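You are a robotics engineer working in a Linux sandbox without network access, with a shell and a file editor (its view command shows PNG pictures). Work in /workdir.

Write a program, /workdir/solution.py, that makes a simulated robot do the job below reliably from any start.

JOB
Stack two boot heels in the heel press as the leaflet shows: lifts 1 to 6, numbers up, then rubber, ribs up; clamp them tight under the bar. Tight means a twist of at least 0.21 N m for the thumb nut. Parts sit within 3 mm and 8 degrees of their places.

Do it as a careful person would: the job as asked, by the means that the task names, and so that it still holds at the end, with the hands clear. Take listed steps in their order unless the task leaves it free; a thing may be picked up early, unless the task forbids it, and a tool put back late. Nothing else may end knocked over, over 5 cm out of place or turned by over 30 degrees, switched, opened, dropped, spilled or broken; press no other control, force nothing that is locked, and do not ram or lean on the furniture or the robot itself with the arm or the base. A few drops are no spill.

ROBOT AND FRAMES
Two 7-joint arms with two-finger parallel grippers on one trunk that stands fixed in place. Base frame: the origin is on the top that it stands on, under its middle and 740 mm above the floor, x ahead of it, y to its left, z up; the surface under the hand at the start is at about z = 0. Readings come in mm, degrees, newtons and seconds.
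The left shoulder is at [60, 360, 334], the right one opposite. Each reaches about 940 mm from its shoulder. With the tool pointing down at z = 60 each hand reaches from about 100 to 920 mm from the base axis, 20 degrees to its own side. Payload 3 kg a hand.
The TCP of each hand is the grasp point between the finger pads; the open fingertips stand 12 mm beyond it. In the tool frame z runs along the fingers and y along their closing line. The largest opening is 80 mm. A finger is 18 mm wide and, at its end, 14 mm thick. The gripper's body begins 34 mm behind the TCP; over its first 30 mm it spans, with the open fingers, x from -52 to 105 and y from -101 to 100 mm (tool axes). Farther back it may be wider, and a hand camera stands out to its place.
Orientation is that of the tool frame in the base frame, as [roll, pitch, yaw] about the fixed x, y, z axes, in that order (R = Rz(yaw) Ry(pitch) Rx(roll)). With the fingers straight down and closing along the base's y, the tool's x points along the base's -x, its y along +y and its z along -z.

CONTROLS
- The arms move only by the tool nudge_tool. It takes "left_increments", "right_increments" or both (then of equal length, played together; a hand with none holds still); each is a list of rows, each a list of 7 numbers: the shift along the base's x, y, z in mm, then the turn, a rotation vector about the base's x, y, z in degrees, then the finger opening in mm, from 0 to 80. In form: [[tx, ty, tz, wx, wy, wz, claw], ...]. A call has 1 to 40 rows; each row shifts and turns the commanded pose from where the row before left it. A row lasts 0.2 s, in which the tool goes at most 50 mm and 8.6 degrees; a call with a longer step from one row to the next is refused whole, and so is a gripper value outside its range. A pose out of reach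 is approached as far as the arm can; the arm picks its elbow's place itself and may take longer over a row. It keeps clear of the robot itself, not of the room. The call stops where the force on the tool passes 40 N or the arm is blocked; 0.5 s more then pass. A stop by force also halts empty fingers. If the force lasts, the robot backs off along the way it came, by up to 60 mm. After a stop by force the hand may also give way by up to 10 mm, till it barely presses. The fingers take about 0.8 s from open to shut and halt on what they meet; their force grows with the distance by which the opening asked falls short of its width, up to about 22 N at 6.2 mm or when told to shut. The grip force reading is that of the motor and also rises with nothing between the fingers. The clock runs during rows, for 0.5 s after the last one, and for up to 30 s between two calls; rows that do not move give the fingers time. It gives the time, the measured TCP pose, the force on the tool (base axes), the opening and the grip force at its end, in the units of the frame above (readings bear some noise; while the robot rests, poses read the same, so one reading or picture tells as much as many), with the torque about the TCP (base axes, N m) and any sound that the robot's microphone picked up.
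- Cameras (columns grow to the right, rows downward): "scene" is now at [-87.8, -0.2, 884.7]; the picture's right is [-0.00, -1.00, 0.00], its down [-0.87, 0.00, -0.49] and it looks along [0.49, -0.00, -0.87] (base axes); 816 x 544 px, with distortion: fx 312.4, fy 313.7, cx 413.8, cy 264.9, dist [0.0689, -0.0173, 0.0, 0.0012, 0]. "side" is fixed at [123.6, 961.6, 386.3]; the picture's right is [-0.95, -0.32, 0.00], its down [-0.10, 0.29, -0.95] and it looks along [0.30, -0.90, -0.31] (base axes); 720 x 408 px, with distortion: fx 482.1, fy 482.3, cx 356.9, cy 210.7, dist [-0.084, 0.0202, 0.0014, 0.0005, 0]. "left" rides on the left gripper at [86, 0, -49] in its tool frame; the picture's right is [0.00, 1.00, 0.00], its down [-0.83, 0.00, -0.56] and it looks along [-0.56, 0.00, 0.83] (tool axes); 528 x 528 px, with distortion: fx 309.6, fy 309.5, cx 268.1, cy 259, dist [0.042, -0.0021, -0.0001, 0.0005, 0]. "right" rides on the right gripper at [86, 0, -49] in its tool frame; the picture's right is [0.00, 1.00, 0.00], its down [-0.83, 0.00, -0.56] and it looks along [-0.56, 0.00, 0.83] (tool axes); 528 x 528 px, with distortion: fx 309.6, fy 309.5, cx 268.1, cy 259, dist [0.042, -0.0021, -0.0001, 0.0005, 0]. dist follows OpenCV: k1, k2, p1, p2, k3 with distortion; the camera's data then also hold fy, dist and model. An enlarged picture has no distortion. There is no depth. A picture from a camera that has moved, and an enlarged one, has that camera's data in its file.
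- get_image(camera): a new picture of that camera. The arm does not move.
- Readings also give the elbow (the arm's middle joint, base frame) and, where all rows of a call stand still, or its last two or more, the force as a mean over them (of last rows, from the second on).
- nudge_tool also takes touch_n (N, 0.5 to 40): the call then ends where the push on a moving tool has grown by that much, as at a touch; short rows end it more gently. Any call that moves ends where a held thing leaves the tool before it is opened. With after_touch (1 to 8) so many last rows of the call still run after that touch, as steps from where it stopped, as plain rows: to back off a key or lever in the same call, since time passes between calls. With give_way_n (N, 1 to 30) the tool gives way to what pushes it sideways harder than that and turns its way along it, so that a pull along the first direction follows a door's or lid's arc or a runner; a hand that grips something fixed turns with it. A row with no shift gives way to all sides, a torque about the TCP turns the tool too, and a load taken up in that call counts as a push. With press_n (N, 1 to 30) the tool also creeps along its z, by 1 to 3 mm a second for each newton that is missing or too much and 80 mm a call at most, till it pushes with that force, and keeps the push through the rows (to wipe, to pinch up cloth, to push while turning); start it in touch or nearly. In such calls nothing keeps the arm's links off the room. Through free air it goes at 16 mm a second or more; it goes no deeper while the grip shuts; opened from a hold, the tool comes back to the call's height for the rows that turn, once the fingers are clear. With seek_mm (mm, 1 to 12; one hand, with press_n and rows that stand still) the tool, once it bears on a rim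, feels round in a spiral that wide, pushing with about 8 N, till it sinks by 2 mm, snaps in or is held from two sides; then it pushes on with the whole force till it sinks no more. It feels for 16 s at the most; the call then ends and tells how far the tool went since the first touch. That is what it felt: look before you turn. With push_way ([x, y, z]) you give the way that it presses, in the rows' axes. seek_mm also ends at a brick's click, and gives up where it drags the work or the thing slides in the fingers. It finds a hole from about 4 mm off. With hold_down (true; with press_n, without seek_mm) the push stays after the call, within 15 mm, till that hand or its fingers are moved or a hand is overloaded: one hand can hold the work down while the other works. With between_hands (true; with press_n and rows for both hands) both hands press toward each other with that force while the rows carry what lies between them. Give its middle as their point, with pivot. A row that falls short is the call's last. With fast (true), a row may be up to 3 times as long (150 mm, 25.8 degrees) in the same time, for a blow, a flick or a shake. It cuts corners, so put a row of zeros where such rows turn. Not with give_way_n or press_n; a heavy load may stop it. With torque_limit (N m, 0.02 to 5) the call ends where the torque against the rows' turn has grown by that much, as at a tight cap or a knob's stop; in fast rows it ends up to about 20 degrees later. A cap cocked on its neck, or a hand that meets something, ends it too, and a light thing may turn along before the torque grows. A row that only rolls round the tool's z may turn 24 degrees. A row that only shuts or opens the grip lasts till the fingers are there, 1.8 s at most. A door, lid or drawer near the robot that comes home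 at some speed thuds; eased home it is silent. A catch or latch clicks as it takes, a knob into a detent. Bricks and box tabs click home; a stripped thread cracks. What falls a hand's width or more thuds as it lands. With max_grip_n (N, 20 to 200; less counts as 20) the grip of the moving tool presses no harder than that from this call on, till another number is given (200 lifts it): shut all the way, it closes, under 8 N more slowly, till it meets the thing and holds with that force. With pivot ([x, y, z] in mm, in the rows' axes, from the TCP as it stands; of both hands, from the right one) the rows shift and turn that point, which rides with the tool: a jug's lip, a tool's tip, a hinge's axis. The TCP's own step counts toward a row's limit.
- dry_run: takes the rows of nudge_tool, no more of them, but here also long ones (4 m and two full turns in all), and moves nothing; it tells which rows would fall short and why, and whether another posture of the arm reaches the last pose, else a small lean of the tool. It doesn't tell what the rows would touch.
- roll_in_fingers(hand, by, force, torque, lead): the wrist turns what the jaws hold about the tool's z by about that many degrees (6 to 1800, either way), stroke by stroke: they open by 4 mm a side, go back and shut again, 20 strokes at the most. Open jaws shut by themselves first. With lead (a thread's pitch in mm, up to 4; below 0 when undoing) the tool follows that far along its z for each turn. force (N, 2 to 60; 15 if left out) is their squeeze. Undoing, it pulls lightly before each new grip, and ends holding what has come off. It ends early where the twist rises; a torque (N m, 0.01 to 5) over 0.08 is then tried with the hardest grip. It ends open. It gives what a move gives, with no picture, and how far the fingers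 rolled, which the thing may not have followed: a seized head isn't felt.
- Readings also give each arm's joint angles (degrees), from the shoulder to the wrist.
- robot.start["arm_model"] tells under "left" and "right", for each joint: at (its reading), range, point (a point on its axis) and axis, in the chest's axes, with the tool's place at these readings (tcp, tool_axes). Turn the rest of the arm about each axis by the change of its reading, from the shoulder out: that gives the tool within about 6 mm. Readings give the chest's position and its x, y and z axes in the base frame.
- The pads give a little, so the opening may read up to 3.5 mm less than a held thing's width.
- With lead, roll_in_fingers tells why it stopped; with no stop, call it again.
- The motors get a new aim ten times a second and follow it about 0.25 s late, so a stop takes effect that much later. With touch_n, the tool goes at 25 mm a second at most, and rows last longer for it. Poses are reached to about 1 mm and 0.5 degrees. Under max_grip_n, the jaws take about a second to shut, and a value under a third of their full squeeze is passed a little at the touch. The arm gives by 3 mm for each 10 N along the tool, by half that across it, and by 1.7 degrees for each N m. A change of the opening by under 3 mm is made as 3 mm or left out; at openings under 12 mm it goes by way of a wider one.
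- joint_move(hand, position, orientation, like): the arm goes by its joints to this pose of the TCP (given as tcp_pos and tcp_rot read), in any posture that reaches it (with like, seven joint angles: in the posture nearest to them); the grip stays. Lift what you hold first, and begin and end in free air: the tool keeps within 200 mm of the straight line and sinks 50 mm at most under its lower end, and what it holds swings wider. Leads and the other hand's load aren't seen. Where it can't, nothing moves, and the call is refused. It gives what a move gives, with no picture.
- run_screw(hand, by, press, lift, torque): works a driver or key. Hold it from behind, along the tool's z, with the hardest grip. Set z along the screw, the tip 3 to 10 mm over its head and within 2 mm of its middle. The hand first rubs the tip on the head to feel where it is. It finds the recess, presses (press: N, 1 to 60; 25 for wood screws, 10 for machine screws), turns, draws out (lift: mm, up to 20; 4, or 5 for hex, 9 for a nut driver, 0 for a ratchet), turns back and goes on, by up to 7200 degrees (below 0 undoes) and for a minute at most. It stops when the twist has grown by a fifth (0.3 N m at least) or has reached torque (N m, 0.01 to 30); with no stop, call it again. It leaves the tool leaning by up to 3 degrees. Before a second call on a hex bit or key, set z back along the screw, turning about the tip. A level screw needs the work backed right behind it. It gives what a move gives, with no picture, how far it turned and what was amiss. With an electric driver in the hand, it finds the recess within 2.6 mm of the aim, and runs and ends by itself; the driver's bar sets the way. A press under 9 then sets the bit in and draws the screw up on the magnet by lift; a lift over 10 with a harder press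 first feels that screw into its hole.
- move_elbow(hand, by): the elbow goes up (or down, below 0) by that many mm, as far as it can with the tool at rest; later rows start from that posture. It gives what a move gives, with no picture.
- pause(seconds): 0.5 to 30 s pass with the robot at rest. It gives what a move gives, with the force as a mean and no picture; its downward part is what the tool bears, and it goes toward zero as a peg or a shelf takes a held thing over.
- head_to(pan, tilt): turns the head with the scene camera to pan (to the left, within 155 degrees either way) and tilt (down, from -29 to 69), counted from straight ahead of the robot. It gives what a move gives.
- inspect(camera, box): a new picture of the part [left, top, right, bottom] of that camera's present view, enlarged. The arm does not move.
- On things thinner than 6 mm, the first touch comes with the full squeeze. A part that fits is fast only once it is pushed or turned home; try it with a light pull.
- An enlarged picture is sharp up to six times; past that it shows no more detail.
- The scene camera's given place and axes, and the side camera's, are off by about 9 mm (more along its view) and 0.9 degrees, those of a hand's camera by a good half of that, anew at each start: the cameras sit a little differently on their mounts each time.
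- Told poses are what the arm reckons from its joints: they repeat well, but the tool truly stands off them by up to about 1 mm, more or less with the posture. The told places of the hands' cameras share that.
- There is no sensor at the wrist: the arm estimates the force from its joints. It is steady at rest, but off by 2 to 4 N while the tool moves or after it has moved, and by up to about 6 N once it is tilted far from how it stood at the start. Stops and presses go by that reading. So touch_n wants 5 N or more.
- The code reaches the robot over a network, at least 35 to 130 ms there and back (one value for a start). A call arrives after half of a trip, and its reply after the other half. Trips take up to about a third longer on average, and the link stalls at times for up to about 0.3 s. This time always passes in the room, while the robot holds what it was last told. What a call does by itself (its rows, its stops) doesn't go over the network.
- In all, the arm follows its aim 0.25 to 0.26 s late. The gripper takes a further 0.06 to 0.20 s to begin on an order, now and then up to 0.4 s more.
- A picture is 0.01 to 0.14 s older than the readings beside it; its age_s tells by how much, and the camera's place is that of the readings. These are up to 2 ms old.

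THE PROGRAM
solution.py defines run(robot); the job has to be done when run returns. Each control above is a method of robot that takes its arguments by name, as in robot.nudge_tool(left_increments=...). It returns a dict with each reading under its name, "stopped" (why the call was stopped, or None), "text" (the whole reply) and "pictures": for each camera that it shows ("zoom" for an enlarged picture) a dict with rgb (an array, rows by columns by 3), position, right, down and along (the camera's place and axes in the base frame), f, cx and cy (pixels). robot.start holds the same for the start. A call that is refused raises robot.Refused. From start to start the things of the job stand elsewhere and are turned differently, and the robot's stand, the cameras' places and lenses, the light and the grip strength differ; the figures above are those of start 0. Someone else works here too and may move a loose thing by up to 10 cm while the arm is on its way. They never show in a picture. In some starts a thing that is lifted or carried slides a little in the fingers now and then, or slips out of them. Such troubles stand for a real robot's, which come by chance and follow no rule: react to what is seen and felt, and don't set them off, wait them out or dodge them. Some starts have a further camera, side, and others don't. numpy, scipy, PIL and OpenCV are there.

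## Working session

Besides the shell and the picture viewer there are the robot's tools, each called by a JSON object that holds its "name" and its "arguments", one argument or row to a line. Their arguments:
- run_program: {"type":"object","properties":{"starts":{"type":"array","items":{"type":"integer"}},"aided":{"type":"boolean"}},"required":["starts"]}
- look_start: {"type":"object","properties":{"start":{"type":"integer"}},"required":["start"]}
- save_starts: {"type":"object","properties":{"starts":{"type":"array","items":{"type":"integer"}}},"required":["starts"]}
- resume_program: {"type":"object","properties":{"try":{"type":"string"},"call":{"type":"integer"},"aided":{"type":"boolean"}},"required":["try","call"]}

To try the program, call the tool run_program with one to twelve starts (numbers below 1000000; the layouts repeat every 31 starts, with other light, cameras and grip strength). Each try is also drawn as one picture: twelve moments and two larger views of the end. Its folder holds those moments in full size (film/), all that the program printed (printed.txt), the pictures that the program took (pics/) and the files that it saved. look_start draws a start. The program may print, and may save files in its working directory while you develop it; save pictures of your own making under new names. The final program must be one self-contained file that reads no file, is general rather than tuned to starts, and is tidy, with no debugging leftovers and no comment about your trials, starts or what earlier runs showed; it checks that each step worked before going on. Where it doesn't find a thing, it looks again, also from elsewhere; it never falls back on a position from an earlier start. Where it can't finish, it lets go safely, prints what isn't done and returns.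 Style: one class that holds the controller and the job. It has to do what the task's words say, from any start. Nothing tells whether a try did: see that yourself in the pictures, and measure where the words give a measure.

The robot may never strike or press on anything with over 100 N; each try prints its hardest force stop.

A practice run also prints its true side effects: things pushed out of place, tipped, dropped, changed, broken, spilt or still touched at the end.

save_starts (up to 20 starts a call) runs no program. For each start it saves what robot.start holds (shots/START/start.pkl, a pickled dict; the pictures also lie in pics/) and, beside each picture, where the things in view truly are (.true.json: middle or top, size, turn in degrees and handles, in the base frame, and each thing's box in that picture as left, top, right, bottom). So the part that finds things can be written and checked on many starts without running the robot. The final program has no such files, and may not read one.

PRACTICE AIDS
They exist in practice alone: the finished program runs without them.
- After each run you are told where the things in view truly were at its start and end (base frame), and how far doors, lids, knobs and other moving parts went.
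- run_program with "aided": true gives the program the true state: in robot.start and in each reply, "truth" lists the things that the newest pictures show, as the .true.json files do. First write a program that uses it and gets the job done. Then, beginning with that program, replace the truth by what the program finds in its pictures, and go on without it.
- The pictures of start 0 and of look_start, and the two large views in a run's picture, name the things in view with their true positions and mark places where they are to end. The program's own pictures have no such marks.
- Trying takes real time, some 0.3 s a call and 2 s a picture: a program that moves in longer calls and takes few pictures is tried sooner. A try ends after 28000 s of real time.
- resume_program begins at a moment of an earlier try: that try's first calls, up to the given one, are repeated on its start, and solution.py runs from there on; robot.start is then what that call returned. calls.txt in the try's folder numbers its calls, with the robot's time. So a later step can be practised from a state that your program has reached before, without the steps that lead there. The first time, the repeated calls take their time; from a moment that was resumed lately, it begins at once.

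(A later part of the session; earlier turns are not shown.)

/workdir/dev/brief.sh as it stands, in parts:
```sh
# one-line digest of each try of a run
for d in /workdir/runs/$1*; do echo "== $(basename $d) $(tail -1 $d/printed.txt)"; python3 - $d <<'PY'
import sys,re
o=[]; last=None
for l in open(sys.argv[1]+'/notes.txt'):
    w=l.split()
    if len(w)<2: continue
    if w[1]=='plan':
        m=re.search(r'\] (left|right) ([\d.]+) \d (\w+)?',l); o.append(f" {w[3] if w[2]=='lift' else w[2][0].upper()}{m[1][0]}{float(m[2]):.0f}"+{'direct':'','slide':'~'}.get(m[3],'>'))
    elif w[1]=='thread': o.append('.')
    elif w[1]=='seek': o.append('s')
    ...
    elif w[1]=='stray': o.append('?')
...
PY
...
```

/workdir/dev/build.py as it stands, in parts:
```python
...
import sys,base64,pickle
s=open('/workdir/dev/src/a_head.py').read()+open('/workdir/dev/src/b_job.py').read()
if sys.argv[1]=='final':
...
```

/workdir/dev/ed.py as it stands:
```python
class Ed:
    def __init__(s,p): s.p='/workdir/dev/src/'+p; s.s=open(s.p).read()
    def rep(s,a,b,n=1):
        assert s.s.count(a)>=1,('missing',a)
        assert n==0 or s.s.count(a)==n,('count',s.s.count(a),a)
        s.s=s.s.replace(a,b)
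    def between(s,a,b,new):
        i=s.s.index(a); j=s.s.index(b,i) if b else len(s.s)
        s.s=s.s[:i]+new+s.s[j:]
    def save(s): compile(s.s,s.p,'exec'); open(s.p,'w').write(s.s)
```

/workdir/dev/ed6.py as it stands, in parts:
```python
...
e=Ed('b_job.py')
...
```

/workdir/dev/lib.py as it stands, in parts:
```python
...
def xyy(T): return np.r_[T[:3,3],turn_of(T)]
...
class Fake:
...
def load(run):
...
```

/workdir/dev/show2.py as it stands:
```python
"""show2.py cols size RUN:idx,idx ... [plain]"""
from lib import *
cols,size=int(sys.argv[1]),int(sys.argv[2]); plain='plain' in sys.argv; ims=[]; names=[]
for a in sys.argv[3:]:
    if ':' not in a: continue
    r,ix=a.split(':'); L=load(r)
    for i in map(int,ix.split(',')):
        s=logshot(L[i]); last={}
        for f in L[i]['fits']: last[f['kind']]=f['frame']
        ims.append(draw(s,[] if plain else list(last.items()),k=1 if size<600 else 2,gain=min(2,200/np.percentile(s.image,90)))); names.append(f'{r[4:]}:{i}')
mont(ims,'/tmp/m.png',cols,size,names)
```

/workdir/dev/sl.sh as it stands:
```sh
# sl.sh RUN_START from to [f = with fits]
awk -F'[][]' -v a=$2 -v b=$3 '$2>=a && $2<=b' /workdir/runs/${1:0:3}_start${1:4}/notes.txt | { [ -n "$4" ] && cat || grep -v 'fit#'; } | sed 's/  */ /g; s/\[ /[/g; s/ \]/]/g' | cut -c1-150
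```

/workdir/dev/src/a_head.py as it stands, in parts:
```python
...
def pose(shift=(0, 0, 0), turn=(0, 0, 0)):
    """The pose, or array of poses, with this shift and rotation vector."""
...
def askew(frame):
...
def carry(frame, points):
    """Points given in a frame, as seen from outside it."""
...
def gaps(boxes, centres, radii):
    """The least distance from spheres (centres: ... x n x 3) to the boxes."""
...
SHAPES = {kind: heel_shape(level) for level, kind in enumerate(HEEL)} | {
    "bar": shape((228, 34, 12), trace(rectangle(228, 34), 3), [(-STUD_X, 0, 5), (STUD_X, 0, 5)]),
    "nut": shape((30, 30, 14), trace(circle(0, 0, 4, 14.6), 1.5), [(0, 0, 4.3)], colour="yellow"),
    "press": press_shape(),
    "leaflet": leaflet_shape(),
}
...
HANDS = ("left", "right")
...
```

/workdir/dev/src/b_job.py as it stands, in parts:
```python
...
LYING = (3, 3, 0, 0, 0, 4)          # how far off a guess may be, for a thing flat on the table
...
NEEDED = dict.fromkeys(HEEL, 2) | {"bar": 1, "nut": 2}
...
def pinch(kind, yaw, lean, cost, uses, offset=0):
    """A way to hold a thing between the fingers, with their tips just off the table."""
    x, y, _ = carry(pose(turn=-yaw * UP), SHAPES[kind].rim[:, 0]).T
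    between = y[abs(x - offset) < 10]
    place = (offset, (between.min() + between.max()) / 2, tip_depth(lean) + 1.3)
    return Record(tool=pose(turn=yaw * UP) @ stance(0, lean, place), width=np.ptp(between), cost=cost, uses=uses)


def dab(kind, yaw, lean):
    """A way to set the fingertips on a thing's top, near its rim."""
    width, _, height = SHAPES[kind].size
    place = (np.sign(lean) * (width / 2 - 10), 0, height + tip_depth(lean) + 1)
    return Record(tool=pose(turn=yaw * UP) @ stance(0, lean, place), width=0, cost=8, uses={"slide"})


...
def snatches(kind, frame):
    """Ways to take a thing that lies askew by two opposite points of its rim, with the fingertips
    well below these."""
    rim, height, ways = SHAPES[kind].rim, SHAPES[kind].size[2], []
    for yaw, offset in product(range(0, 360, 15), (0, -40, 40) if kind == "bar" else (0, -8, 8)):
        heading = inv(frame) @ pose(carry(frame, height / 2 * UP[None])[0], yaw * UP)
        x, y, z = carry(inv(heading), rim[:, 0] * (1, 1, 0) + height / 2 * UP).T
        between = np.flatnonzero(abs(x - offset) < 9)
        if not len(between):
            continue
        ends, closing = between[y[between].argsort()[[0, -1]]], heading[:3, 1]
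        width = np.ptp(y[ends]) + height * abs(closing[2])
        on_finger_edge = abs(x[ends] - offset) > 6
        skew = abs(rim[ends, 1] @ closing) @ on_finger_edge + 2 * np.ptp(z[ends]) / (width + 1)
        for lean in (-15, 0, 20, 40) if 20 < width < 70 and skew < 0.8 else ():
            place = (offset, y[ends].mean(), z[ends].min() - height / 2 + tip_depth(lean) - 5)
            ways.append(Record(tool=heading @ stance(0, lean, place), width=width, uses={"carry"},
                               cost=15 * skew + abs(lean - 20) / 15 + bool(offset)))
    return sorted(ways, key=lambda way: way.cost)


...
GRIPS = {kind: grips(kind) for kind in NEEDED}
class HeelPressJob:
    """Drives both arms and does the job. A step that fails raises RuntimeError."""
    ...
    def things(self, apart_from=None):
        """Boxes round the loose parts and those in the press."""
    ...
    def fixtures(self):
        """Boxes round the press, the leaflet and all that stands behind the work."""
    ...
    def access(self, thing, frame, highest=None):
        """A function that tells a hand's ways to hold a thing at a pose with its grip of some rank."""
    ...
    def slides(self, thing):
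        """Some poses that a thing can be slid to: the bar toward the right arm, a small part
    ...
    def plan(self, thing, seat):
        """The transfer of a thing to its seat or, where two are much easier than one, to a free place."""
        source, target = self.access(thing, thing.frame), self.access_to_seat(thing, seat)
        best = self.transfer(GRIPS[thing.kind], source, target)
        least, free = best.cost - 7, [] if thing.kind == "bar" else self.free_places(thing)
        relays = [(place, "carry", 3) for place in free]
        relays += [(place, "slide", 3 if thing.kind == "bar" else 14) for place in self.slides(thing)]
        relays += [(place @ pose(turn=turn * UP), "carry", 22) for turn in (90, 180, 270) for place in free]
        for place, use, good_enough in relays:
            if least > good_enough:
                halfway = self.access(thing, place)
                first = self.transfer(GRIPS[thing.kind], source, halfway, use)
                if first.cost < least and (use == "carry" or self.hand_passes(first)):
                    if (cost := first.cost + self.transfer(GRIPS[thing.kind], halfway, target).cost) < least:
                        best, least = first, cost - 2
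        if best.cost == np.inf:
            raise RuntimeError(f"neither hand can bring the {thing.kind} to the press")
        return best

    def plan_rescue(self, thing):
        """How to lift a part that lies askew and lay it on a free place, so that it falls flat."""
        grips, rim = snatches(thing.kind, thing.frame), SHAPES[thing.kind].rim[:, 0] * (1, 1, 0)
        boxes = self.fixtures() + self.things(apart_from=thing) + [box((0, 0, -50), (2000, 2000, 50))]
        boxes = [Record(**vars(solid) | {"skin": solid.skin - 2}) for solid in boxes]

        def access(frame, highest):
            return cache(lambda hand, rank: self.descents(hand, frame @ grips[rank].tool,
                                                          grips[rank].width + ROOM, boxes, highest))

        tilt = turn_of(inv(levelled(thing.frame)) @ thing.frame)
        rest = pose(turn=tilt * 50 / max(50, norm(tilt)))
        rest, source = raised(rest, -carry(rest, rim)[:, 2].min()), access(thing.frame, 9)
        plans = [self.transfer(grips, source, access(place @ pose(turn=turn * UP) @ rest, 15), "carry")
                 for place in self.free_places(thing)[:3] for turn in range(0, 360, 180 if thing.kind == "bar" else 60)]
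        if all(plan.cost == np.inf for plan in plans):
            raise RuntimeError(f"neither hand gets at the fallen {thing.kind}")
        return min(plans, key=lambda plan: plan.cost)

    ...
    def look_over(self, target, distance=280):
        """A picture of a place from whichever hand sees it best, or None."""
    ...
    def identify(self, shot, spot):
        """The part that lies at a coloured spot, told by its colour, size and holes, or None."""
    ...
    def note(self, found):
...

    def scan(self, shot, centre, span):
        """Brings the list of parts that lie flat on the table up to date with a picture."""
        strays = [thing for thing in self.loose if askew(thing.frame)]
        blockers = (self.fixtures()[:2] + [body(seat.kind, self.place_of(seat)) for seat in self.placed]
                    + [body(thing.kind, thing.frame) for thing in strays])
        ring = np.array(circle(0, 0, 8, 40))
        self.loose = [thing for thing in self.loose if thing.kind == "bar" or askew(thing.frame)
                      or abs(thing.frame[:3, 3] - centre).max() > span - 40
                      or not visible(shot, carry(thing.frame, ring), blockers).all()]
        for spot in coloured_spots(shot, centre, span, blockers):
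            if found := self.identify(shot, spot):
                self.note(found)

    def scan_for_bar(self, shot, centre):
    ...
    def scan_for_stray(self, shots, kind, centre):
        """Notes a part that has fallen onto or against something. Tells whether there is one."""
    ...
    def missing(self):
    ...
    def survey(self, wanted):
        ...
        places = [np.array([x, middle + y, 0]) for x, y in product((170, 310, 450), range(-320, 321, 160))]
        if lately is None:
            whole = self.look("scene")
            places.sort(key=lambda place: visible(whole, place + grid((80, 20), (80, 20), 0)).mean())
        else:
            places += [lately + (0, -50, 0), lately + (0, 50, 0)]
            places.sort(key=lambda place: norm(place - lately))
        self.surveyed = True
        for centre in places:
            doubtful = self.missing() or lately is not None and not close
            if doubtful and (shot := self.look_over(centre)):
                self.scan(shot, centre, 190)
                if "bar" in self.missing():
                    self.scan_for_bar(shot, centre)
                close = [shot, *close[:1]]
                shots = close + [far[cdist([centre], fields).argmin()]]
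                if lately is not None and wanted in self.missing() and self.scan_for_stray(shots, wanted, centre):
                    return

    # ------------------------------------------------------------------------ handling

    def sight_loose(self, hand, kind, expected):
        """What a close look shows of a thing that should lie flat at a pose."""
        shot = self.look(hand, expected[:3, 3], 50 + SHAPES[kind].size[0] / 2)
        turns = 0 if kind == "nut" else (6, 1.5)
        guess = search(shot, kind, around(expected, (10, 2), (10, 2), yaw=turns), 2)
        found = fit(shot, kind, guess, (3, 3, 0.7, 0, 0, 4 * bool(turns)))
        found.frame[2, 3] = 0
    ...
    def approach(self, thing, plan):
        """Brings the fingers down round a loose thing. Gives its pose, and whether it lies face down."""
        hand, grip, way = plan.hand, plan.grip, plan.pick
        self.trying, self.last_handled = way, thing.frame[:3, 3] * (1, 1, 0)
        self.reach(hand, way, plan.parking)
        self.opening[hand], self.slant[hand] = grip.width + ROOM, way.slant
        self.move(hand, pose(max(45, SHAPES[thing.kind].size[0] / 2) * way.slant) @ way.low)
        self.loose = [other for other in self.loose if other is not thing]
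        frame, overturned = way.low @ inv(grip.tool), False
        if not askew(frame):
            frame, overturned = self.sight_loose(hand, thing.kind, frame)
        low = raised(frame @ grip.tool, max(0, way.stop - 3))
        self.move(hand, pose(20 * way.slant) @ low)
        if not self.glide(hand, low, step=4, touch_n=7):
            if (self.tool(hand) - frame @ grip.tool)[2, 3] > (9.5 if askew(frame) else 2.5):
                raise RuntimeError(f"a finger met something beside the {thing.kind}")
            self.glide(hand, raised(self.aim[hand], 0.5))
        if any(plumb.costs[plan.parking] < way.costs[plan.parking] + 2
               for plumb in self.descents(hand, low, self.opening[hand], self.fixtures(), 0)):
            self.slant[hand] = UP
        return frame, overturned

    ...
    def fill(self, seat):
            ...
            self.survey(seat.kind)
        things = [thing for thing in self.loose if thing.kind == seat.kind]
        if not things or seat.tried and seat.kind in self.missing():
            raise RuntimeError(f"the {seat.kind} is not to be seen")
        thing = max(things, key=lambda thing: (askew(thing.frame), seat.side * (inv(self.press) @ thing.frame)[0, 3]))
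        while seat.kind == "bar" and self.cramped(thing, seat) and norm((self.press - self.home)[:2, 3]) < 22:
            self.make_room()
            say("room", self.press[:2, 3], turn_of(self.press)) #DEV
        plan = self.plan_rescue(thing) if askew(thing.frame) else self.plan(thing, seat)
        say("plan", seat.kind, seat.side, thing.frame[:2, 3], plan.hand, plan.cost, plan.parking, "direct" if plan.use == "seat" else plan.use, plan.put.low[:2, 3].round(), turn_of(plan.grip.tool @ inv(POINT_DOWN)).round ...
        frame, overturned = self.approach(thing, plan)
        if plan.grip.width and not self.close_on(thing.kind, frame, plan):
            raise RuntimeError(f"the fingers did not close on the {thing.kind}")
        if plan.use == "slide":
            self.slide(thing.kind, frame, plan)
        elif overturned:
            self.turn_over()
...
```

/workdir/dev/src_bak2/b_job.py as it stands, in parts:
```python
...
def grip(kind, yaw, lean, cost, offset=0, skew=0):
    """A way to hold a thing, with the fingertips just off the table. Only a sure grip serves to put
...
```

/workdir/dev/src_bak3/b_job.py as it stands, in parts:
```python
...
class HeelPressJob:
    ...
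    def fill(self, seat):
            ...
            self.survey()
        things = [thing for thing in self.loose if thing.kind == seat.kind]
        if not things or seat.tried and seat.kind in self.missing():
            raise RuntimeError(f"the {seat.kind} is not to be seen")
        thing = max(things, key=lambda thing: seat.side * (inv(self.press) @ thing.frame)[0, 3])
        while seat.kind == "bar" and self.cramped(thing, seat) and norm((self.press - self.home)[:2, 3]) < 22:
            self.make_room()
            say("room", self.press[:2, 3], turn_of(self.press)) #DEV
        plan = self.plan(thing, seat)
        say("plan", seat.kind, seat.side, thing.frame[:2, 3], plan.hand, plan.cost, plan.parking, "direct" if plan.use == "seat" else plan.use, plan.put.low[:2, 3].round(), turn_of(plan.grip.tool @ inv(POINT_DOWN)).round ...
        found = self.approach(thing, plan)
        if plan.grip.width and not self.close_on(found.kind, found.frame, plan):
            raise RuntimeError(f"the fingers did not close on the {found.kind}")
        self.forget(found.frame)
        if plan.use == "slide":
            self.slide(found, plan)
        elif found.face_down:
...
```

{"name": "run_program", "arguments": {
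  "starts": [0,33,35]
}}

```text
start 0: the program ran to its end; ended at 760 s after 475 calls; force stops 0; side effects: none; picture: runs/040_start0/film.png
truly, at the start (base frame, mm): heel press middle [232.0, 97.0, 44.0], turned -98.0 degrees; heel lift middle [211.0, 397.0, 4.0], turned -77.0 degrees; heel lift middle [426.0, -219.0, 4.0], turned -65.0 degrees; heel lift middle [197.0, -75.0, 4.0], turned -110.0 degrees; heel lift middle [335.0, 277.0, 4.0], turned -100.0 degrees; heel lift middle [238.0, -172.0, 4.0], turned -104.0 degrees; heel lift middle [428.0, 360.0, 4.0], turned -75.0 degrees; heel lift middle [315.0, -86.0, 4.0], turned -101.0 degrees; heel lift middle [223.0, 281.0, 4.0], turned -90.0 degrees; heel lift middle [461.0, -7.0, 4.0], turned -114.0 degrees; heel lift middle [318.0, 409.0, 4.0], turned -97.0 degrees; heel lift middle [465.0, 262.0, 4.0], turned -106.0 degrees; heel lift middle [413.0, -136.0, 4.0], turned -79.0 degrees; rubber top piece middle [444.0, 185.0, 3.0], turned -88.0 degrees; rubber top piece middle [314.0, -169.0, 3.0], turned -101.0 degrees; clamp bar middle [356.0, 109.0, 6.0], turned -78.0 degrees
truly, at the end (base frame, mm): heel press middle [232.0, 97.0, 44.0], turned -98.0 degrees; heel lift middle [244.0, 138.0, 18.0], turned -98.0 degrees; heel lift middle [232.0, 55.0, 18.0], turned -98.0 degrees; heel lift middle [230.0, 55.0, 25.0], turned -98.0 degrees; heel lift middle [242.0, 139.0, 25.0], turned -98.0 degrees; heel lift middle [229.0, 56.0, 32.0], turned -98.0 degrees; heel lift middle [240.0, 138.0, 32.0], turned -98.0 degrees; heel lift middle [227.0, 56.0, 39.0], turned -98.0 degrees; heel lift middle [164.0, 67.0, 13.0], turned -86.0 degrees; heel lift middle [460.0, -9.0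, 4.0], turned -114.0 degrees; heel lift middle [318.0, 409.0, 4.0], turned -97.0 degrees; heel lift middle [465.0, 262.0, 4.0], turned -106.0 degrees; heel lift middle [413.0, -136.0, 4.0], turned -79.0 degrees; rubber top piece middle [444.0, 185.0, 3.0], turned -88.0 degrees; rubber top piece middle [314.0, -169.0, 3.0], turned -101.0 degrees; clamp bar middle [356.0, 109.0, 6.0], turned -78.0 degrees
DROP 1 lift 1 leaflet [518. -16.] call 75 pic 24
Trying again: dropped.
DROP 5 lift 3 leaflet [522.  69.] call 198 pic 57
Trying again: dropped.
DROP 7 lift 4 press [179.  76.] call 278 pic 81
Trying again: dropped.
Trying again: neither hand can bring the lift 4 to the press.
Trying again: neither hand can bring the lift 4 to the press.
Trying again: neither hand can bring the lift 4 to the press.
Trying again: neither hand can bring the lift 4 to the press.
Trying again: neither hand can bring the lift 4 to the press.
Trying again: neither hand can bring the lift 4 to the press.
Trying again: neither hand can bring the lift 4 to the press.
Trying again: neither hand can bring the lift 4 to the press.
Trying again: neither hand can bring the lift 4 to the press.
Trying again: neither hand can bring the lift 4 to the press.
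Trying again: neither hand can bring the lift 4 to the press.
Trying again: neither hand can bring the lift 4 to the press.
Giving up: neither hand can bring the lift 4 to the press. Not done: lift 4, lift 5, lift 5, lift 6, lift 6, rubber, rubber, bar, nut, nut, tightening.
placed 7
calls 475 pictures 190 real 585 cpu 136 MB 407

start 33: the program ran to its end; ended at 874 s after 511 calls; force stops 0; side effects: none; picture: runs/040_start33/film.png
truly, at the start (base frame, mm): heel press middle [262.0, 102.0, 44.0], turned -103.0 degrees; heel lift middle [205.0, 416.0, 4.0], turned -93.0 degrees; heel lift middle [482.0, -178.0, 4.0], turned -110.0 degrees; heel lift middle [134.0, -29.0, 4.0], turned -107.0 degrees; heel lift middle [344.0, 292.0, 4.0], turned -93.0 degrees; heel lift middle [182.0, -125.0, 4.0], turned -53.0 degrees; heel lift middle [454.0, 372.0, 4.0], turned -64.0 degrees; heel lift middle [359.0, -106.0, 4.0], turned -85.0 degrees; heel lift middle [224.0, 288.0, 4.0], turned -54.0 degrees; heel lift middle [468.0, -11.0, 4.0], turned -93.0 degrees; heel lift middle [342.0, 412.0, 4.0], turned -86.0 degrees; heel lift middle [453.0, 248.0, 4.0], turned -96.0 degrees; heel lift middle [437.0, -96.0, 4.0], turned -89.0 degrees; rubber top piece middle [437.0, 166.0, 3.0], turned -83.0 degrees; rubber top piece middle [363.0, -192.0, 3.0], turned -92.0 degrees; clamp bar middle [368.0, 100.0, 6.0], turned -90.0 degrees
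truly, at the end (base frame, mm): heel press middle [262.0, 102.0, 44.0], turned -103.0 degrees; heel lift middle [277.0, 142.0, 18.0], turned -103.0 degrees; heel lift middle [257.0, 60.0, 18.0], turned -103.0 degrees; heel lift middle [256.0, 61.0, 25.0], turned -103.0 degrees; heel lift middle [274.0, 142.0, 25.0], turned -103.0 degrees; heel lift middle [254.0, 61.0, 32.0], turned -103.0 degrees; heel lift middle [273.0, 143.0, 32.0], turned -103.0 degrees; heel lift middle [507.0, 49.0, 4.0], turned -50.0 degrees; heel lift middle [225.0, 289.0, 4.0], turned -54.0 degrees; heel lift middle [468.0, -11.0, 4.0], turned -93.0 degrees; heel lift middle [342.0, 412.0, 4.0], turned -86.0 degrees; heel lift middle [453.0, 248.0, 4.0], turned -96.0 degrees; heel lift middle [437.0, -96.0, 4.0], turned -89.0 degrees; rubber top piece middle [437.0, 166.0, 3.0], turned -83.0 degrees; rubber top piece middle [363.0, -192.0, 3.0], turned -92.0 degrees; clamp bar middle [368.0, 100.0, 6.0], turned -90.0 degrees
DROP 1 lift 1 press [312. 199.] call 74 pic 24
Trying again: dropped.
DROP 2 lift 2 press [256. 158.] call 137 pic 41
Trying again: dropped.
DROP 6 lift 4 leaflet [522.  51.] call 259 pic 73
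Trying again: dropped.
Trying again: neither hand can bring the lift 4 to the press.
Trying again: neither hand can bring the lift 4 to the press.
Trying again: neither hand can bring the lift 4 to the press.
Trying again: neither hand can bring the lift 4 to the press.
Trying again: neither hand can bring the lift 4 to the press.
Trying again: neither hand can bring the lift 4 to the press.
Trying again: neither hand can bring the lift 4 to the press.
Trying again: neither hand can bring the lift 4 to the press.
Trying again: neither hand can bring the lift 4 to the press.
Trying again: neither hand can bring the lift 4 to the press.
Trying again: neither hand can bring the lift 4 to the press.
Trying again: neither hand can bring the lift 4 to the press.
Trying again: neither hand can bring the lift 4 to the press.
Giving up: neither hand can bring the lift 4 to the press. Not done: lift 4, lift 4, lift 5, lift 5, lift 6, lift 6, rubber, rubber, bar, nut, nut, tightening.
placed 6
calls 511 pictures 204 real 721 cpu 242 MB 359

start 35: the program ran to its end; ended at 1002 s after 551 calls; force stops 0; side effects: none; picture: runs/040_start35/film.png
truly, at the start (base frame, mm): heel press middle [253.0, 90.0, 44.0], turned -96.0 degrees; heel lift middle [198.0, 412.0, 4.0], turned -110.0 degrees; heel lift middle [495.0, -191.0, 4.0], turned -86.0 degrees; heel lift middle [257.0, -84.0, 4.0], turned -94.0 degrees; heel lift middle [349.0, 274.0, 4.0], turned -100.0 degrees; heel lift middle [170.0, -195.0, 4.0], turned -86.0 degrees; heel lift middle [502.0, 368.0, 4.0], turned -70.0 degrees; heel lift middle [354.0, -82.0, 4.0], turned -72.0 degrees; heel lift middle [215.0, 281.0, 4.0], turned -107.0 degrees; heel lift middle [482.0, 36.0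, 4.0], turned -88.0 degrees; heel lift middle [355.0, 404.0, 4.0], turned -83.0 degrees; heel lift middle [446.0, 281.0, 4.0], turned -67.0 degrees; heel lift middle [445.0, -54.0, 4.0], turned -103.0 degrees; rubber top piece middle [462.0, 193.0, 3.0], turned -95.0 degrees; rubber top piece middle [243.0, -184.0, 3.0], turned -66.0 degrees; clamp bar middle [368.0, 110.0, 6.0], turned -88.0 degrees
truly, at the end (base frame, mm): heel press middle [253.0, 90.0, 44.0], turned -96.0 degrees; heel lift middle [263.0, 132.0, 18.0], turned -96.0 degrees; heel lift middle [254.0, 47.0, 18.0], turned -96.0 degrees; heel lift middle [252.0, 48.0, 25.0], turned -96.0 degrees; heel lift middle [496.0, 176.0, 7.0], turned -151.0 degrees; heel lift middle [170.0, -195.0, 4.0], turned -86.0 degrees; heel lift middle [502.0, 368.0, 4.0], turned -70.0 degrees; heel lift middle [354.0, -82.0, 4.0], turned -72.0 degrees; heel lift middle [215.0, 281.0, 4.0], turned -107.0 degrees; heel lift middle [482.0, 36.0, 4.0], turned -88.0 degrees; heel lift middle [355.0, 404.0, 4.0], turned -83.0 degrees; heel lift middle [446.0, 281.0, 4.0], turned -67.0 degrees; heel lift middle [445.0, -54.0, 4.0], turned -103.0 degrees; rubber top piece middle [462.0, 193.0, 3.0], turned -95.0 degrees; rubber top piece middle [243.0, -184.0, 3.0], turned -66.0 degrees; clamp bar middle [367.0, 110.0, 6.0], turned -88.0 degrees
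DROP 0 lift 1 part [427. 116.] call 54 pic 19
Trying again: dropped.
DROP 3 lift 2 leaflet [513. 180.] call 159 pic 48
Trying again: dropped.
Trying again: neither hand can bring the lift 2 to the press.
Trying again: neither hand can bring the lift 2 to the press.
Trying again: neither hand can bring the lift 2 to the press.
Trying again: neither hand can bring the lift 2 to the press.
Trying again: neither hand can bring the lift 2 to the press.
Trying again: neither hand can bring the lift 2 to the press.
Trying again: neither hand can bring the lift 2 to the press.
Trying again: neither hand can bring the lift 2 to the press.
Trying again: neither hand can bring the lift 2 to the press.
Trying again: neither hand can bring the lift 2 to the press.
Trying again: neither hand can bring the lift 2 to the press.
Trying again: neither hand can bring the lift 2 to the press.
Trying again: neither hand can bring the lift 2 to the press.
Giving up: neither hand can bring the lift 2 to the press. Not done: lift 2, lift 3, lift 3, lift 4, lift 4, lift 5, lift 5, lift 6, lift 6, rubber, rubber, bar, nut, nut, tightening.
placed 3
calls 551 pictures 216 real 799 cpu 283 MB 359
```

```bash
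cd /workdir/dev; bash brief.sh 040; python3 - <<'E'
from lib import *
for r,a,b in (('040_0',278,330),('040_33',259,300),('040_35',159,200)):
    L=load(r); print([(i,e['call']) for i,e in enumerate(L) if a<=e['call']<=b and e['cam']!='scene'])
E
bash sl.sh 040_0 279 320 f | grep "TROUBLE\|plan\|stray\|lift 4 at .1[5-9].\.. [5-8]" | cut -c1-130; bash sl.sh 040_35 160 185 f | grep "TROUBLE\|plan\|stray\|lift 2 at .[45]" | cut -c1-130
```

```text
== 040_start0 calls 475 pictures 190 real 585 cpu 136 MB 407
 1r2. 1l7 DROP[75] {[75] dropped}? 1l6> 1r2. 2l2. 2l2. 3l2. 3l2 DROP[198] {[198] dropped} 3r4. 4r2. 4r8~ 4r2 DROP[278] {[278] dropped} {[297] neither hand can bring the lift 4 to the press}+++++++++++
== 040_start33 calls 511 pictures 204 real 721 cpu 242 MB 359
 1r4. 1l6 DROP[74] {[74] dropped}? 1r4> 1r5. 2l3 DROP[137] {[137] dropped}? 2r4> 2l2. 2l1. 3l2. 3l3. 4l2 DROP[259] {[259] dropped} {[281] neither hand can bring the lift 4 to the press}++++++++++++
== 040_start35 calls 551 pictures 216 real 799 cpu 283 MB 359
 1r4 DROP[54] {[54] dropped}? 1r4> 1r2.. 1r4. 2r2. 2r2 DROP[159] {[159] dropped} {[186] neither hand can bring the lift 2 to the press}++++++++++++
[(81, 281), (82, 284), (90, 297), (91, 300), (99, 313), (100, 316), (108, 329)]
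[(73, 262), (74, 265), (82, 278), (83, 281), (84, 284), (92, 297), (93, 300)]
[(48, 162), (49, 165), (57, 178), (58, 183), (59, 186), (60, 189)]
[293] fit#84 lift 4 at [166.3 66.8 0.] d [-0.7 0.3 0. 0. 0. 4.2] seen 1.00 match 0.90 holes 0.46
[293] fit#89 lift 4 at [166.3 66.7 0.] d [-0.7 0.8 0. 0. 0. 3.9] seen 1.00 match 0.91 holes 0.42
[297] fit#90 lift 4 at [165.2 64.5 0.] d [-0.4 -0.8 0. 0. -0. 1.] seen 1.00 match 0.78 holes 0.81
[297] TROUBLE neither hand can bring the lift 4 to the press
[309] fit#93 lift 4 at [166.2 66.8 0.] d [0.2 0.1 0. 0. 0. -3.5] seen 1.00 match 0.92 holes 0.42
[309] fit#98 lift 4 at [166.2 66.7 0.] d [-0.6 0.8 0. 0. 0. 3.8] seen 1.00 match 0.90 holes 0.42
[313] fit#99 lift 4 at [165.1 64.6 0.] d [0.3 -0.9 0. 0. -0. 1.6] seen 1.00 match 0.79 holes 0.77
[313] TROUBLE neither hand can bring the lift 4 to the press
[174] fit#53 lift 2 at [450.1 -55.9 -0.] d [-0.2 0. -0. -0. 0. 1.] seen 1.00 match 0.48 holes 1.00
[174] fit#54 lift 2 at [450. -55.9 -0.] d [-0.2 -0.1 -0. -0. 0. 1.1] seen 1.00 match 0.49 holes 0.96
[174] fit#54 lift 2 at [500.7 175.1 0.] d [-0.2 1. 0. -0. 0. -1.9] seen 1.00 match 0.67 holes 0.42
[174] fit#54 lift 2 at [443.8 279.8 -0.] d [-1.8 0.6 -0. -0. -0. -3.7] seen 1.00 match 0.44 holes 0.00
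[174] fit#55 lift 2 at [500.6 175.2 0.] d [-0.2 0.9 0. -0. 0. -2.1] seen 1.00 match 0.62 holes 0.35
[174] fit#55 lift 2 at [443.9 280. 0.] d [-2. 0.9 0. 0. 0. -2.2] seen 1.00 match 0.39 holes 0.04
[174] fit#56 lift 2 at [500.6 175.1 0.] d [-1.8 0.4 0. -0. -0. -1.9] seen 1.00 match 0.66 holes 0.46
[174] fit#56 lift 2 at [447.9 281.4 0.] d [-1.2 4. 0. 0. 0. -3.5] seen 1.00 match 0.38 holes 0.12
[178] fit#57 lift 2 at [496.6 176.6 0.] d [0.2 -0.1 0. -0. 0. 0.8] seen 1.00 match 0.78 holes 0.65
[178] fit#57 lift 2 at [452. 284.9 -0.] d [-2.4 -0. -0. 0. -0. 4.4] seen 0.70 match 0.52 holes 0.62
[183] fit#58 lift 2 at [496.4 175.6 0.] d [-0.1 -1.1 0. 0. -0. -0.6] seen 1.00 match 0.80 holes 0.65
[183] fit#58 lift 2 at [450. 285.7 -0.] d [-2.2 -2.1 -0. 0. 0. 4.8] seen 1.00 match 0.35 holes 0.50
```

```bash
cd /workdir/dev; python3 show2.py 4 400 040_0:90 040_33:82,83 040_35:58 plain
```

```text
(no output)
```

View /tmp/m.png

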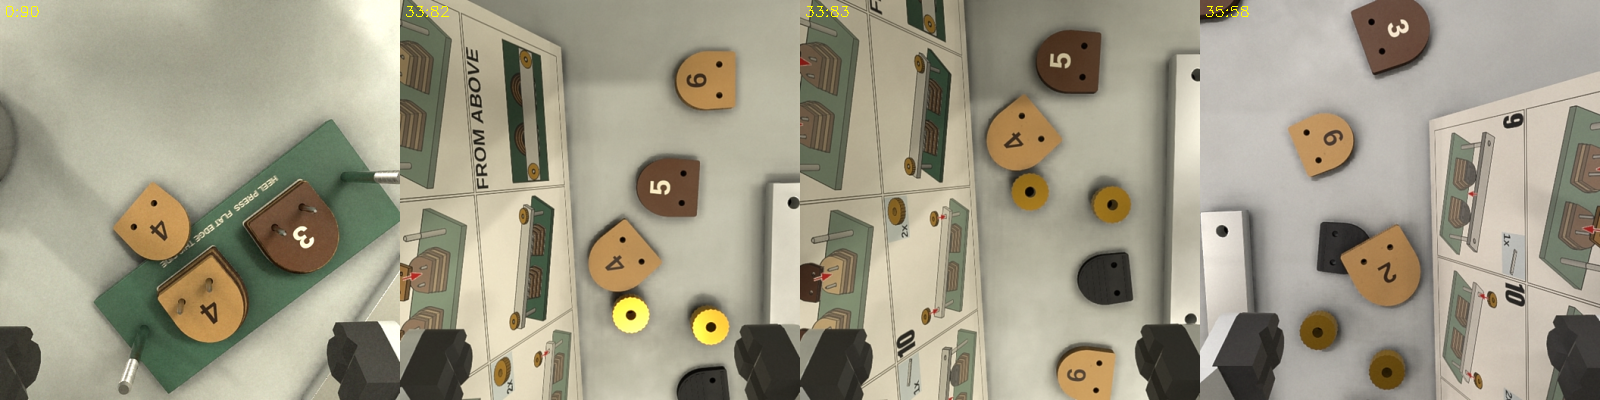

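```bash
cd /workdir/dev; cat > t2.py <<'E'
from lib import *
job=HeelPressJob(Fake(33)) if glob.glob('/workdir/shots/33') else HeelPressJob(Fake(2))
c,st=pickle.load(open('/workdir/runs/040_start33/state_06.pkl','rb')); job.__dict__.update(st)
job.loose=[t for t in job.loose if not(t.kind=='lift 4' and t.frame[1,3]<0)]
th=Record(kind='lift 4',frame=pose((507,49,0),(0,0,-50))); job.loose.append(th)
print(xyy(job.leaflet),[(t.kind,t.frame[:2,3].round()) for t in job.loose])
print('slides',[p[:2,3] for p in job.slides(th)])
src=job.access(th,th.frame)
print([(r,h,g.width>0,round(w.costs.min(),1)) for r,g in enumerate(GRIPS['lift 4']) for h in HANDS for w in src(h,r)])
print(gaps(job.fixtures(),carry(th.frame,SHAPES['lift 4'].rim[::3,0]),3),[gaps([b],carry(th.frame,SHAPES['lift 4'].rim[::3,0]),3).round(1) for b in job.things(th)])
try: p=job.plan_rescue(th); print(p.cost)
except RuntimeError as e: print(e)
E
python3 t2.py
```

```text
[546.    84.99   4.     0.     0.   -88.  ] [('bar', array([367., 100.])), ('nut', array([499.,  91.])), ('lift 5', array([341., 412.])), ('lift 5', array([467., -12.])), ('nut', array([434., 103.])), ('rubber', array([436., 166.])), ('lift 6', array([452., 248.])), ('lift 4', array([224., 289.])), ('rubber', array([ 364., -192.])), ('lift 6', array([438., -96.])), ('lift 4', array([507.,  49.]))]
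slides [array([507.,  49.])]
[(33, 'left', False, np.float64(3.3)), (33, 'right', False, np.float64(4.1)), (36, 'left', False, np.float64(0.5)), (36, 'right', False, np.float64(0.7)), (39, 'left', False, np.float64(0.5)), (39, 'right', False, np.float64(0.6)), (42, 'left', False, np.float64(0.5)), (42, 'right', False, np.float64(0.3)), (52, 'left', False, np.float64(5.0)), (52, 'right', False, np.float64(1.4)), (53, 'left', False, np.float64(6.1)), (53, 'right', False, np.float64(1.3)), (55, 'left', False, np.float64(4.1)), (55, 'right', False, np.float64(0.9)), (56, 'left', False, np.float64(5.5)), (56, 'right', False, np.float64(1.3)), (58, 'left', False, np.float64(2.3)), (58, 'right', False, np.float64(1.5)), (59, 'left', False, np.float64(3.9)), (59, 'right', False, np.float64(3.6)), (61, 'left', False, np.float64(0.5)), (61, 'right', False, np.float64(1.2)), (62, 'left', False, np.float64(0.8)), (62, 'right', False, np.float64(9.4))]
6.357880127560607 [np.float64(84.7), np.float64(0.4), np.float64(341.0), np.float64(6.4), np.float64(46.0), np.float64(82.0), np.float64(149.5), np.float64(312.1), np.float64(216.0), np.float64(94.0), np.float64(179.1), np.float64(179.4), np.float64(182.8), np.float64(183.2), np.float64(186.8), np.float64(187.2)]
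3.5124247996675435
```

```bash
cd /workdir/dev; python3 - <<'E'
from lib import *
import collections
R=collections.defaultdict(list)
for r in ('037_46','037_66','037_34','037_42','040_33','040_35','039_33'):
    for e in load(r):
        if e['cam']!='scene' and e['eye'][2,3]>240:
            for f in e['fits']:
                if f['kind'] in NEEDED and tuple(f['spread'])==LYING and f['seen']>0.7 and f['holes']>0.55 and f['match']>0.6: R[f['kind'][:4]].append(f['match'])
for k,v in R.items(): print(k,len(v),np.percentile(v,[5,10,15,25,35,50,75]).round(2))
E
```

```text
nut 194 [0.7  0.79 0.82 0.87 0.89 0.93 1.  ]
lift 419 [0.61 0.64 0.69 0.81 0.87 0.93 0.97]
rubb 58 [0.9  0.91 0.93 0.93 0.97 0.99 0.99]
```

```bash
cd /workdir/dev; cat > ed7.py <<'E'
from ed import Ed
e=Ed('b_job.py')
e.rep('''    def scan(self, shot, centre, span):
        """Brings the list of parts that lie flat on the table up to date with a picture."""''','''    def scan(self, shot, centre, span, doubted=None):
        """Brings the list of parts that lie flat on the table up to date with a picture. A part of
        the doubted kind has to fit closely."""''')
e.rep("""            if found := self.identify(shot, spot):
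                self.note(found)""","""            found = self.identify(shot, spot)
            if found and (found.kind != doubted or found.match > 0.88):
                self.note(found)""")
e.between("        for centre in places:\n            doubtful","    # ------------------------------------------------------------------------ handling",'''        for centre in places:
            doubted = wanted if lately is not None and len(close) < 2 else None
            if (self.missing() or doubted and not close) and (shot := self.look_over(centre)):
                self.scan(shot, centre, 190, doubted)
                if "bar" in self.missing():
                    self.scan_for_bar(shot, centre)
                close.append(shot)
                shots = close[-2:] + [far[cdist([centre], fields).argmin()]]
                if lately is not None and wanted in self.missing() and self.scan_for_stray(shots, wanted, centre):
                    return

''')
e.rep("""        if best.cost == np.inf:
            raise RuntimeError(f"neither hand can bring the {thing.kind} to the press")
        return best
""","""        return best if best.cost < np.inf else self.plan_rescue(thing)
""")
e.rep('''        """The transfer of a thing to its seat or, where two are much easier than one, to a free place."""
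''','''        """The transfer of a thing to its seat or, where two are much easier than one, to a free place."""
        if askew(thing.frame):
            return self.plan_rescue(thing)
''')
e.rep("plan = self.plan_rescue(thing) if askew(thing.frame) else self.plan(thing, seat)","plan = self.plan(thing, seat)")
e.rep("How to lift a part that lies askew and lay it on a free place, so that it falls flat.","How to lift a part that lies askew or hemmed in, and lay it on a free place.")
e.rep('f"neither hand gets at the fallen {thing.kind}"','f"neither hand gets at the {thing.kind}"')
e.rep("width=np.ptp(between), cost=cost, uses=uses)","width=np.ptp(between), cost=cost,\n                  uses=uses, leeway=2.5)")
e.rep('width=0, cost=8, uses={"slide"})','width=0, cost=8,\n                  uses={"slide"}, leeway=2.5)')
e.rep('width=width, uses={"carry"},\n','width=width, uses={"carry"}, leeway=9.5,\n')
e.rep("> (9.5 if askew(frame) else 2.5):","> grip.leeway:")
e.rep('''    """A way to hold a thing between the fingers, with their tips just off the table."""''','''    """A way to hold a thing between the fingers, with their tips just off the table. Its leeway is
    how far short of that they may stop."""''')
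e.save()
E
python3 ed7.py; sed -i 's/^SEED=1/SEED=1/' e16.py; python3 build.py dev - e16.py
```

```text
(no output)
```

{"name": "run_program", "arguments": {
  "starts": [0,33,35]
}}

```text
start 0: the program ran to its end; ended at 1718 s after 1019 calls; force stops 1, the hardest at 40 N; side effects: none; picture: runs/041_start0/film.png
truly, at the start (base frame, mm): heel press middle [232.0, 97.0, 44.0], turned -98.0 degrees; heel lift middle [211.0, 397.0, 4.0], turned -77.0 degrees; heel lift middle [426.0, -219.0, 4.0], turned -65.0 degrees; heel lift middle [197.0, -75.0, 4.0], turned -110.0 degrees; heel lift middle [335.0, 277.0, 4.0], turned -100.0 degrees; heel lift middle [238.0, -172.0, 4.0], turned -104.0 degrees; heel lift middle [428.0, 360.0, 4.0], turned -75.0 degrees; heel lift middle [315.0, -86.0, 4.0], turned -101.0 degrees; heel lift middle [223.0, 281.0, 4.0], turned -90.0 degrees; heel lift middle [461.0, -7.0, 4.0], turned -114.0 degrees; heel lift middle [318.0, 409.0, 4.0], turned -97.0 degrees; heel lift middle [465.0, 262.0, 4.0], turned -106.0 degrees; heel lift middle [413.0, -136.0, 4.0], turned -79.0 degrees; rubber top piece middle [444.0, 185.0, 3.0], turned -88.0 degrees; rubber top piece middle [314.0, -169.0, 3.0], turned -101.0 degrees; clamp bar middle [356.0, 109.0, 6.0], turned -78.0 degrees
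truly, at the end (base frame, mm): heel press middle [233.0, 97.0, 44.0], turned -98.0 degrees; heel lift middle [244.0, 138.0, 17.0], turned -98.0 degrees; heel lift middle [231.0, 55.0, 18.0], turned -99.0 degrees; heel lift middle [230.0, 55.0, 25.0], turned -99.0 degrees; heel lift middle [242.0, 139.0, 24.0], turned -98.0 degrees; heel lift middle [228.0, 55.0, 32.0], turned -99.0 degrees; heel lift middle [240.0, 139.0, 31.0], turned -98.0 degrees; heel lift middle [227.0, 55.0, 39.0], turned -99.0 degrees; heel lift middle [239.0, 139.0, 38.0], turned -98.0 degrees; heel lift middle [226.0, 55.0, 46.0], turned -98.0 degrees; heel lift middle [237.0, 140.0, 45.0], turned -98.0 degrees; heel lift middle [236.0, 139.0, 52.0], turned -98.0 degrees; heel lift middle [224.0, 55.0, 53.0], turned -99.0 degrees; rubber top piece middle [234.0, 139.0, 59.0], turned -99.0 degrees; rubber top piece middle [221.0, 56.0, 65.0], turned -115.0 degrees; clamp bar middle [226.0, 98.0, 77.0], turned 82.0 degrees
DROP 1 lift 1 leaflet [518. -16.] call 75 pic 24
Trying again: dropped.
Trying again: the lift 3 does not lie as it did.
DROP 5 lift 3 leaflet [522.  69.] call 216 pic 66
Trying again: dropped.
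DROP 7 lift 4 press [180.  76.] call 309 pic 92
Trying again: dropped.
DROP 10 lift 6 part [438. 233.] call 410 pic 119
Trying again: dropped.
Trying again: the lift 6 does not lie as it did.
DROP 14 bar edge [306.  82.] call 547 pic 163
Trying again: dropped.
Trying again: the bar does not go on.
DROP 15 nut leaflet [530. 120.] call 692 pic 214
Trying again: dropped.
Trying again: the nut is not to be seen.
DROP 16 nut leaflet [524.  59.] call 771 pic 241
Trying again: dropped.
Trying again: the nut is not on its stud.
Trying again: the nut is not on its stud.
Trying again: the nut is not on its stud.
Trying again: the nut is not on its stud.
Trying again: the nut is not on its stud.
Trying again: the nut is not on its stud.
Trying again: the nut is not on its stud.
Trying again: the nut is not on its stud.
Trying again: the nut is not on its stud.
Trying again: the nut is not on its stud.
Trying again: the nut is not on its stud.
Trying again: the nut is not on its stud.
Trying again: the nut is not on its stud.
Trying again: a finger met something beside the nut.
Trying again: the nut is not on its stud.
Trying again: the nut is not on its stud.
Trying again: the nut is not on its stud.
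Trying again: the nut is not on its stud.
Trying again: the nut is not on its stud.
Trying again: the nut is not on its stud.
Giving up: the nut is not on its stud. Not done: tightening.
placed 17
calls 1019 pictures 303 real 1448 cpu 251 MB 387

start 33: the program ran to its end; ended at 1876 s after 1096 calls; force stops 0; side effects: none; picture: runs/041_start33/film.png
truly, at the start (base frame, mm): heel press middle [262.0, 102.0, 44.0], turned -103.0 degrees; heel lift middle [205.0, 416.0, 4.0], turned -93.0 degrees; heel lift middle [482.0, -178.0, 4.0], turned -110.0 degrees; heel lift middle [134.0, -29.0, 4.0], turned -107.0 degrees; heel lift middle [344.0, 292.0, 4.0], turned -93.0 degrees; heel lift middle [182.0, -125.0, 4.0], turned -53.0 degrees; heel lift middle [454.0, 372.0, 4.0], turned -64.0 degrees; heel lift middle [359.0, -106.0, 4.0], turned -85.0 degrees; heel lift middle [224.0, 288.0, 4.0], turned -54.0 degrees; heel lift middle [468.0, -11.0, 4.0], turned -93.0 degrees; heel lift middle [342.0, 412.0, 4.0], turned -86.0 degrees; heel lift middle [453.0, 248.0, 4.0], turned -96.0 degrees; heel lift middle [437.0, -96.0, 4.0], turned -89.0 degrees; rubber top piece middle [437.0, 166.0, 3.0], turned -83.0 degrees; rubber top piece middle [363.0, -192.0, 3.0], turned -92.0 degrees; clamp bar middle [368.0, 100.0, 6.0], turned -90.0 degrees
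truly, at the end (base frame, mm): heel press middle [261.0, 102.0, 44.0], turned -104.0 degrees; heel lift middle [275.0, 141.0, 17.0], turned -105.0 degrees; heel lift middle [256.0, 60.0, 17.0], turned -104.0 degrees; heel lift middle [254.0, 61.0, 24.0], turned -103.0 degrees; heel lift middle [274.0, 142.0, 24.0], turned -104.0 degrees; heel lift middle [253.0, 61.0, 31.0], turned -103.0 degrees; heel lift middle [272.0, 143.0, 31.0], turned -103.0 degrees; heel lift middle [252.0, 62.0, 38.0], turned -103.0 degrees; heel lift middle [271.0, 143.0, 38.0], turned -103.0 degrees; heel lift middle [251.0, 62.0, 45.0], turned -103.0 degrees; heel lift middle [269.0, 144.0, 45.0], turned -104.0 degrees; heel lift middle [268.0, 144.0, 52.0], turned -103.0 degrees; heel lift middle [249.0, 62.0, 52.0], turned -103.0 degrees; rubber top piece middle [267.0, 144.0, 58.0], turned -103.0 degrees; rubber top piece middle [247.0, 63.0, 58.0], turned -103.0 degrees; clamp bar middle [256.0, 104.0, 67.0], turned -104.0 degrees
DROP 1 lift 1 press [312. 200.] call 79 pic 26
Trying again: dropped.
DROP 2 lift 2 press [256. 157.] call 141 pic 43
Trying again: dropped.
Trying again: the fingers did not close on the lift 2.
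DROP 6 lift 4 leaflet [522.  51.] call 279 pic 86
Trying again: dropped.
DROP 10 lift 6 part [430. 161.] call 390 pic 118
Trying again: dropped.
DROP 14 bar edge [294.  36.] call 540 pic 162
Trying again: dropped.
DROP 15 nut edge [338.  98.] call 605 pic 181
Trying again: dropped.
Trying again: the nut slipped out of the fingers.
Both heels are stacked and clamped.
placed 17
calls 1096 pictures 251 real 1828 cpu 222 MB 421

start 35: the program ran to its end; ended at 1319 s after 813 calls; force stops 0; side effects: none; picture: runs/041_start35/film.png
truly, at the start (base frame, mm): heel press middle [253.0, 90.0, 44.0], turned -96.0 degrees; heel lift middle [198.0, 412.0, 4.0], turned -110.0 degrees; heel lift middle [495.0, -191.0, 4.0], turned -86.0 degrees; heel lift middle [257.0, -84.0, 4.0], turned -94.0 degrees; heel lift middle [349.0, 274.0, 4.0], turned -100.0 degrees; heel lift middle [170.0, -195.0, 4.0], turned -86.0 degrees; heel lift middle [502.0, 368.0, 4.0], turned -70.0 degrees; heel lift middle [354.0, -82.0, 4.0], turned -72.0 degrees; heel lift middle [215.0, 281.0, 4.0], turned -107.0 degrees; heel lift middle [482.0, 36.0, 4.0], turned -88.0 degrees; heel lift middle [355.0, 404.0, 4.0], turned -83.0 degrees; heel lift middle [446.0, 281.0, 4.0], turned -67.0 degrees; heel lift middle [445.0, -54.0, 4.0], turned -103.0 degrees; rubber top piece middle [462.0, 193.0, 3.0], turned -95.0 degrees; rubber top piece middle [243.0, -184.0, 3.0], turned -66.0 degrees; clamp bar middle [368.0, 110.0, 6.0], turned -88.0 degrees
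truly, at the end (base frame, mm): heel press middle [253.0, 90.0, 44.0], turned -96.0 degrees; heel lift middle [263.0, 132.0, 17.0], turned -96.0 degrees; heel lift middle [254.0, 49.0, 17.0], turned -96.0 degrees; heel lift middle [252.0, 48.0, 24.0], turned -96.0 degrees; heel lift middle [261.0, 131.0, 24.0], turned -96.0 degrees; heel lift middle [250.0, 48.0, 31.0], turned -96.0 degrees; heel lift middle [259.0, 132.0, 31.0], turned -96.0 degrees; heel lift middle [249.0, 48.0, 38.0], turned -97.0 degrees; heel lift middle [258.0, 132.0, 38.0], turned -96.0 degrees; heel lift middle [248.0, 49.0, 45.0], turned -97.0 degrees; heel lift middle [257.0, 133.0, 45.0], turned -96.0 degrees; heel lift middle [255.0, 133.0, 52.0], turned -96.0 degrees; heel lift middle [246.0, 49.0, 52.0], turned -96.0 degrees; rubber top piece middle [253.0, 132.0, 59.0], turned -96.0 degrees; rubber top piece middle [243.0, 49.0, 63.0], turned -96.0 degrees; clamp bar middle [326.0, 103.0, 6.0], turned -96.0 degrees
DROP 0 lift 1 part [427. 116.] call 54 pic 19
Trying again: dropped.
Trying again: the fingers did not close on the lift 1.
DROP 3 lift 2 leaflet [513. 180.] call 181 pic 56
Trying again: dropped.
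DROP 7 lift 4 part [496. 112.] call 313 pic 90
Trying again: dropped.
DROP 9 lift 5 press [221.   7.] call 420 pic 120
Trying again: dropped.
Trying again: the lift 5 does not lie as it did.
Trying again: the bar does not lie as it did.
Trying again: neither hand gets at the bar.
Trying again: neither hand gets at the bar.
Trying again: neither hand gets at the bar.
Trying again: neither hand gets at the bar.
Trying again: neither hand gets at the bar.
Trying again: neither hand gets at the bar.
Trying again: neither hand gets at the bar.
Trying again: neither hand gets at the bar.
Trying again: neither hand gets at the bar.
Trying again: neither hand gets at the bar.
Trying again: neither hand gets at the bar.
Trying again: neither hand gets at the bar.
Trying again: neither hand gets at the bar.
Giving up: neither hand gets at the bar. Not done: bar, nut, nut, tightening.
placed 14
calls 813 pictures 287 real 975 cpu 215 MB 363
```

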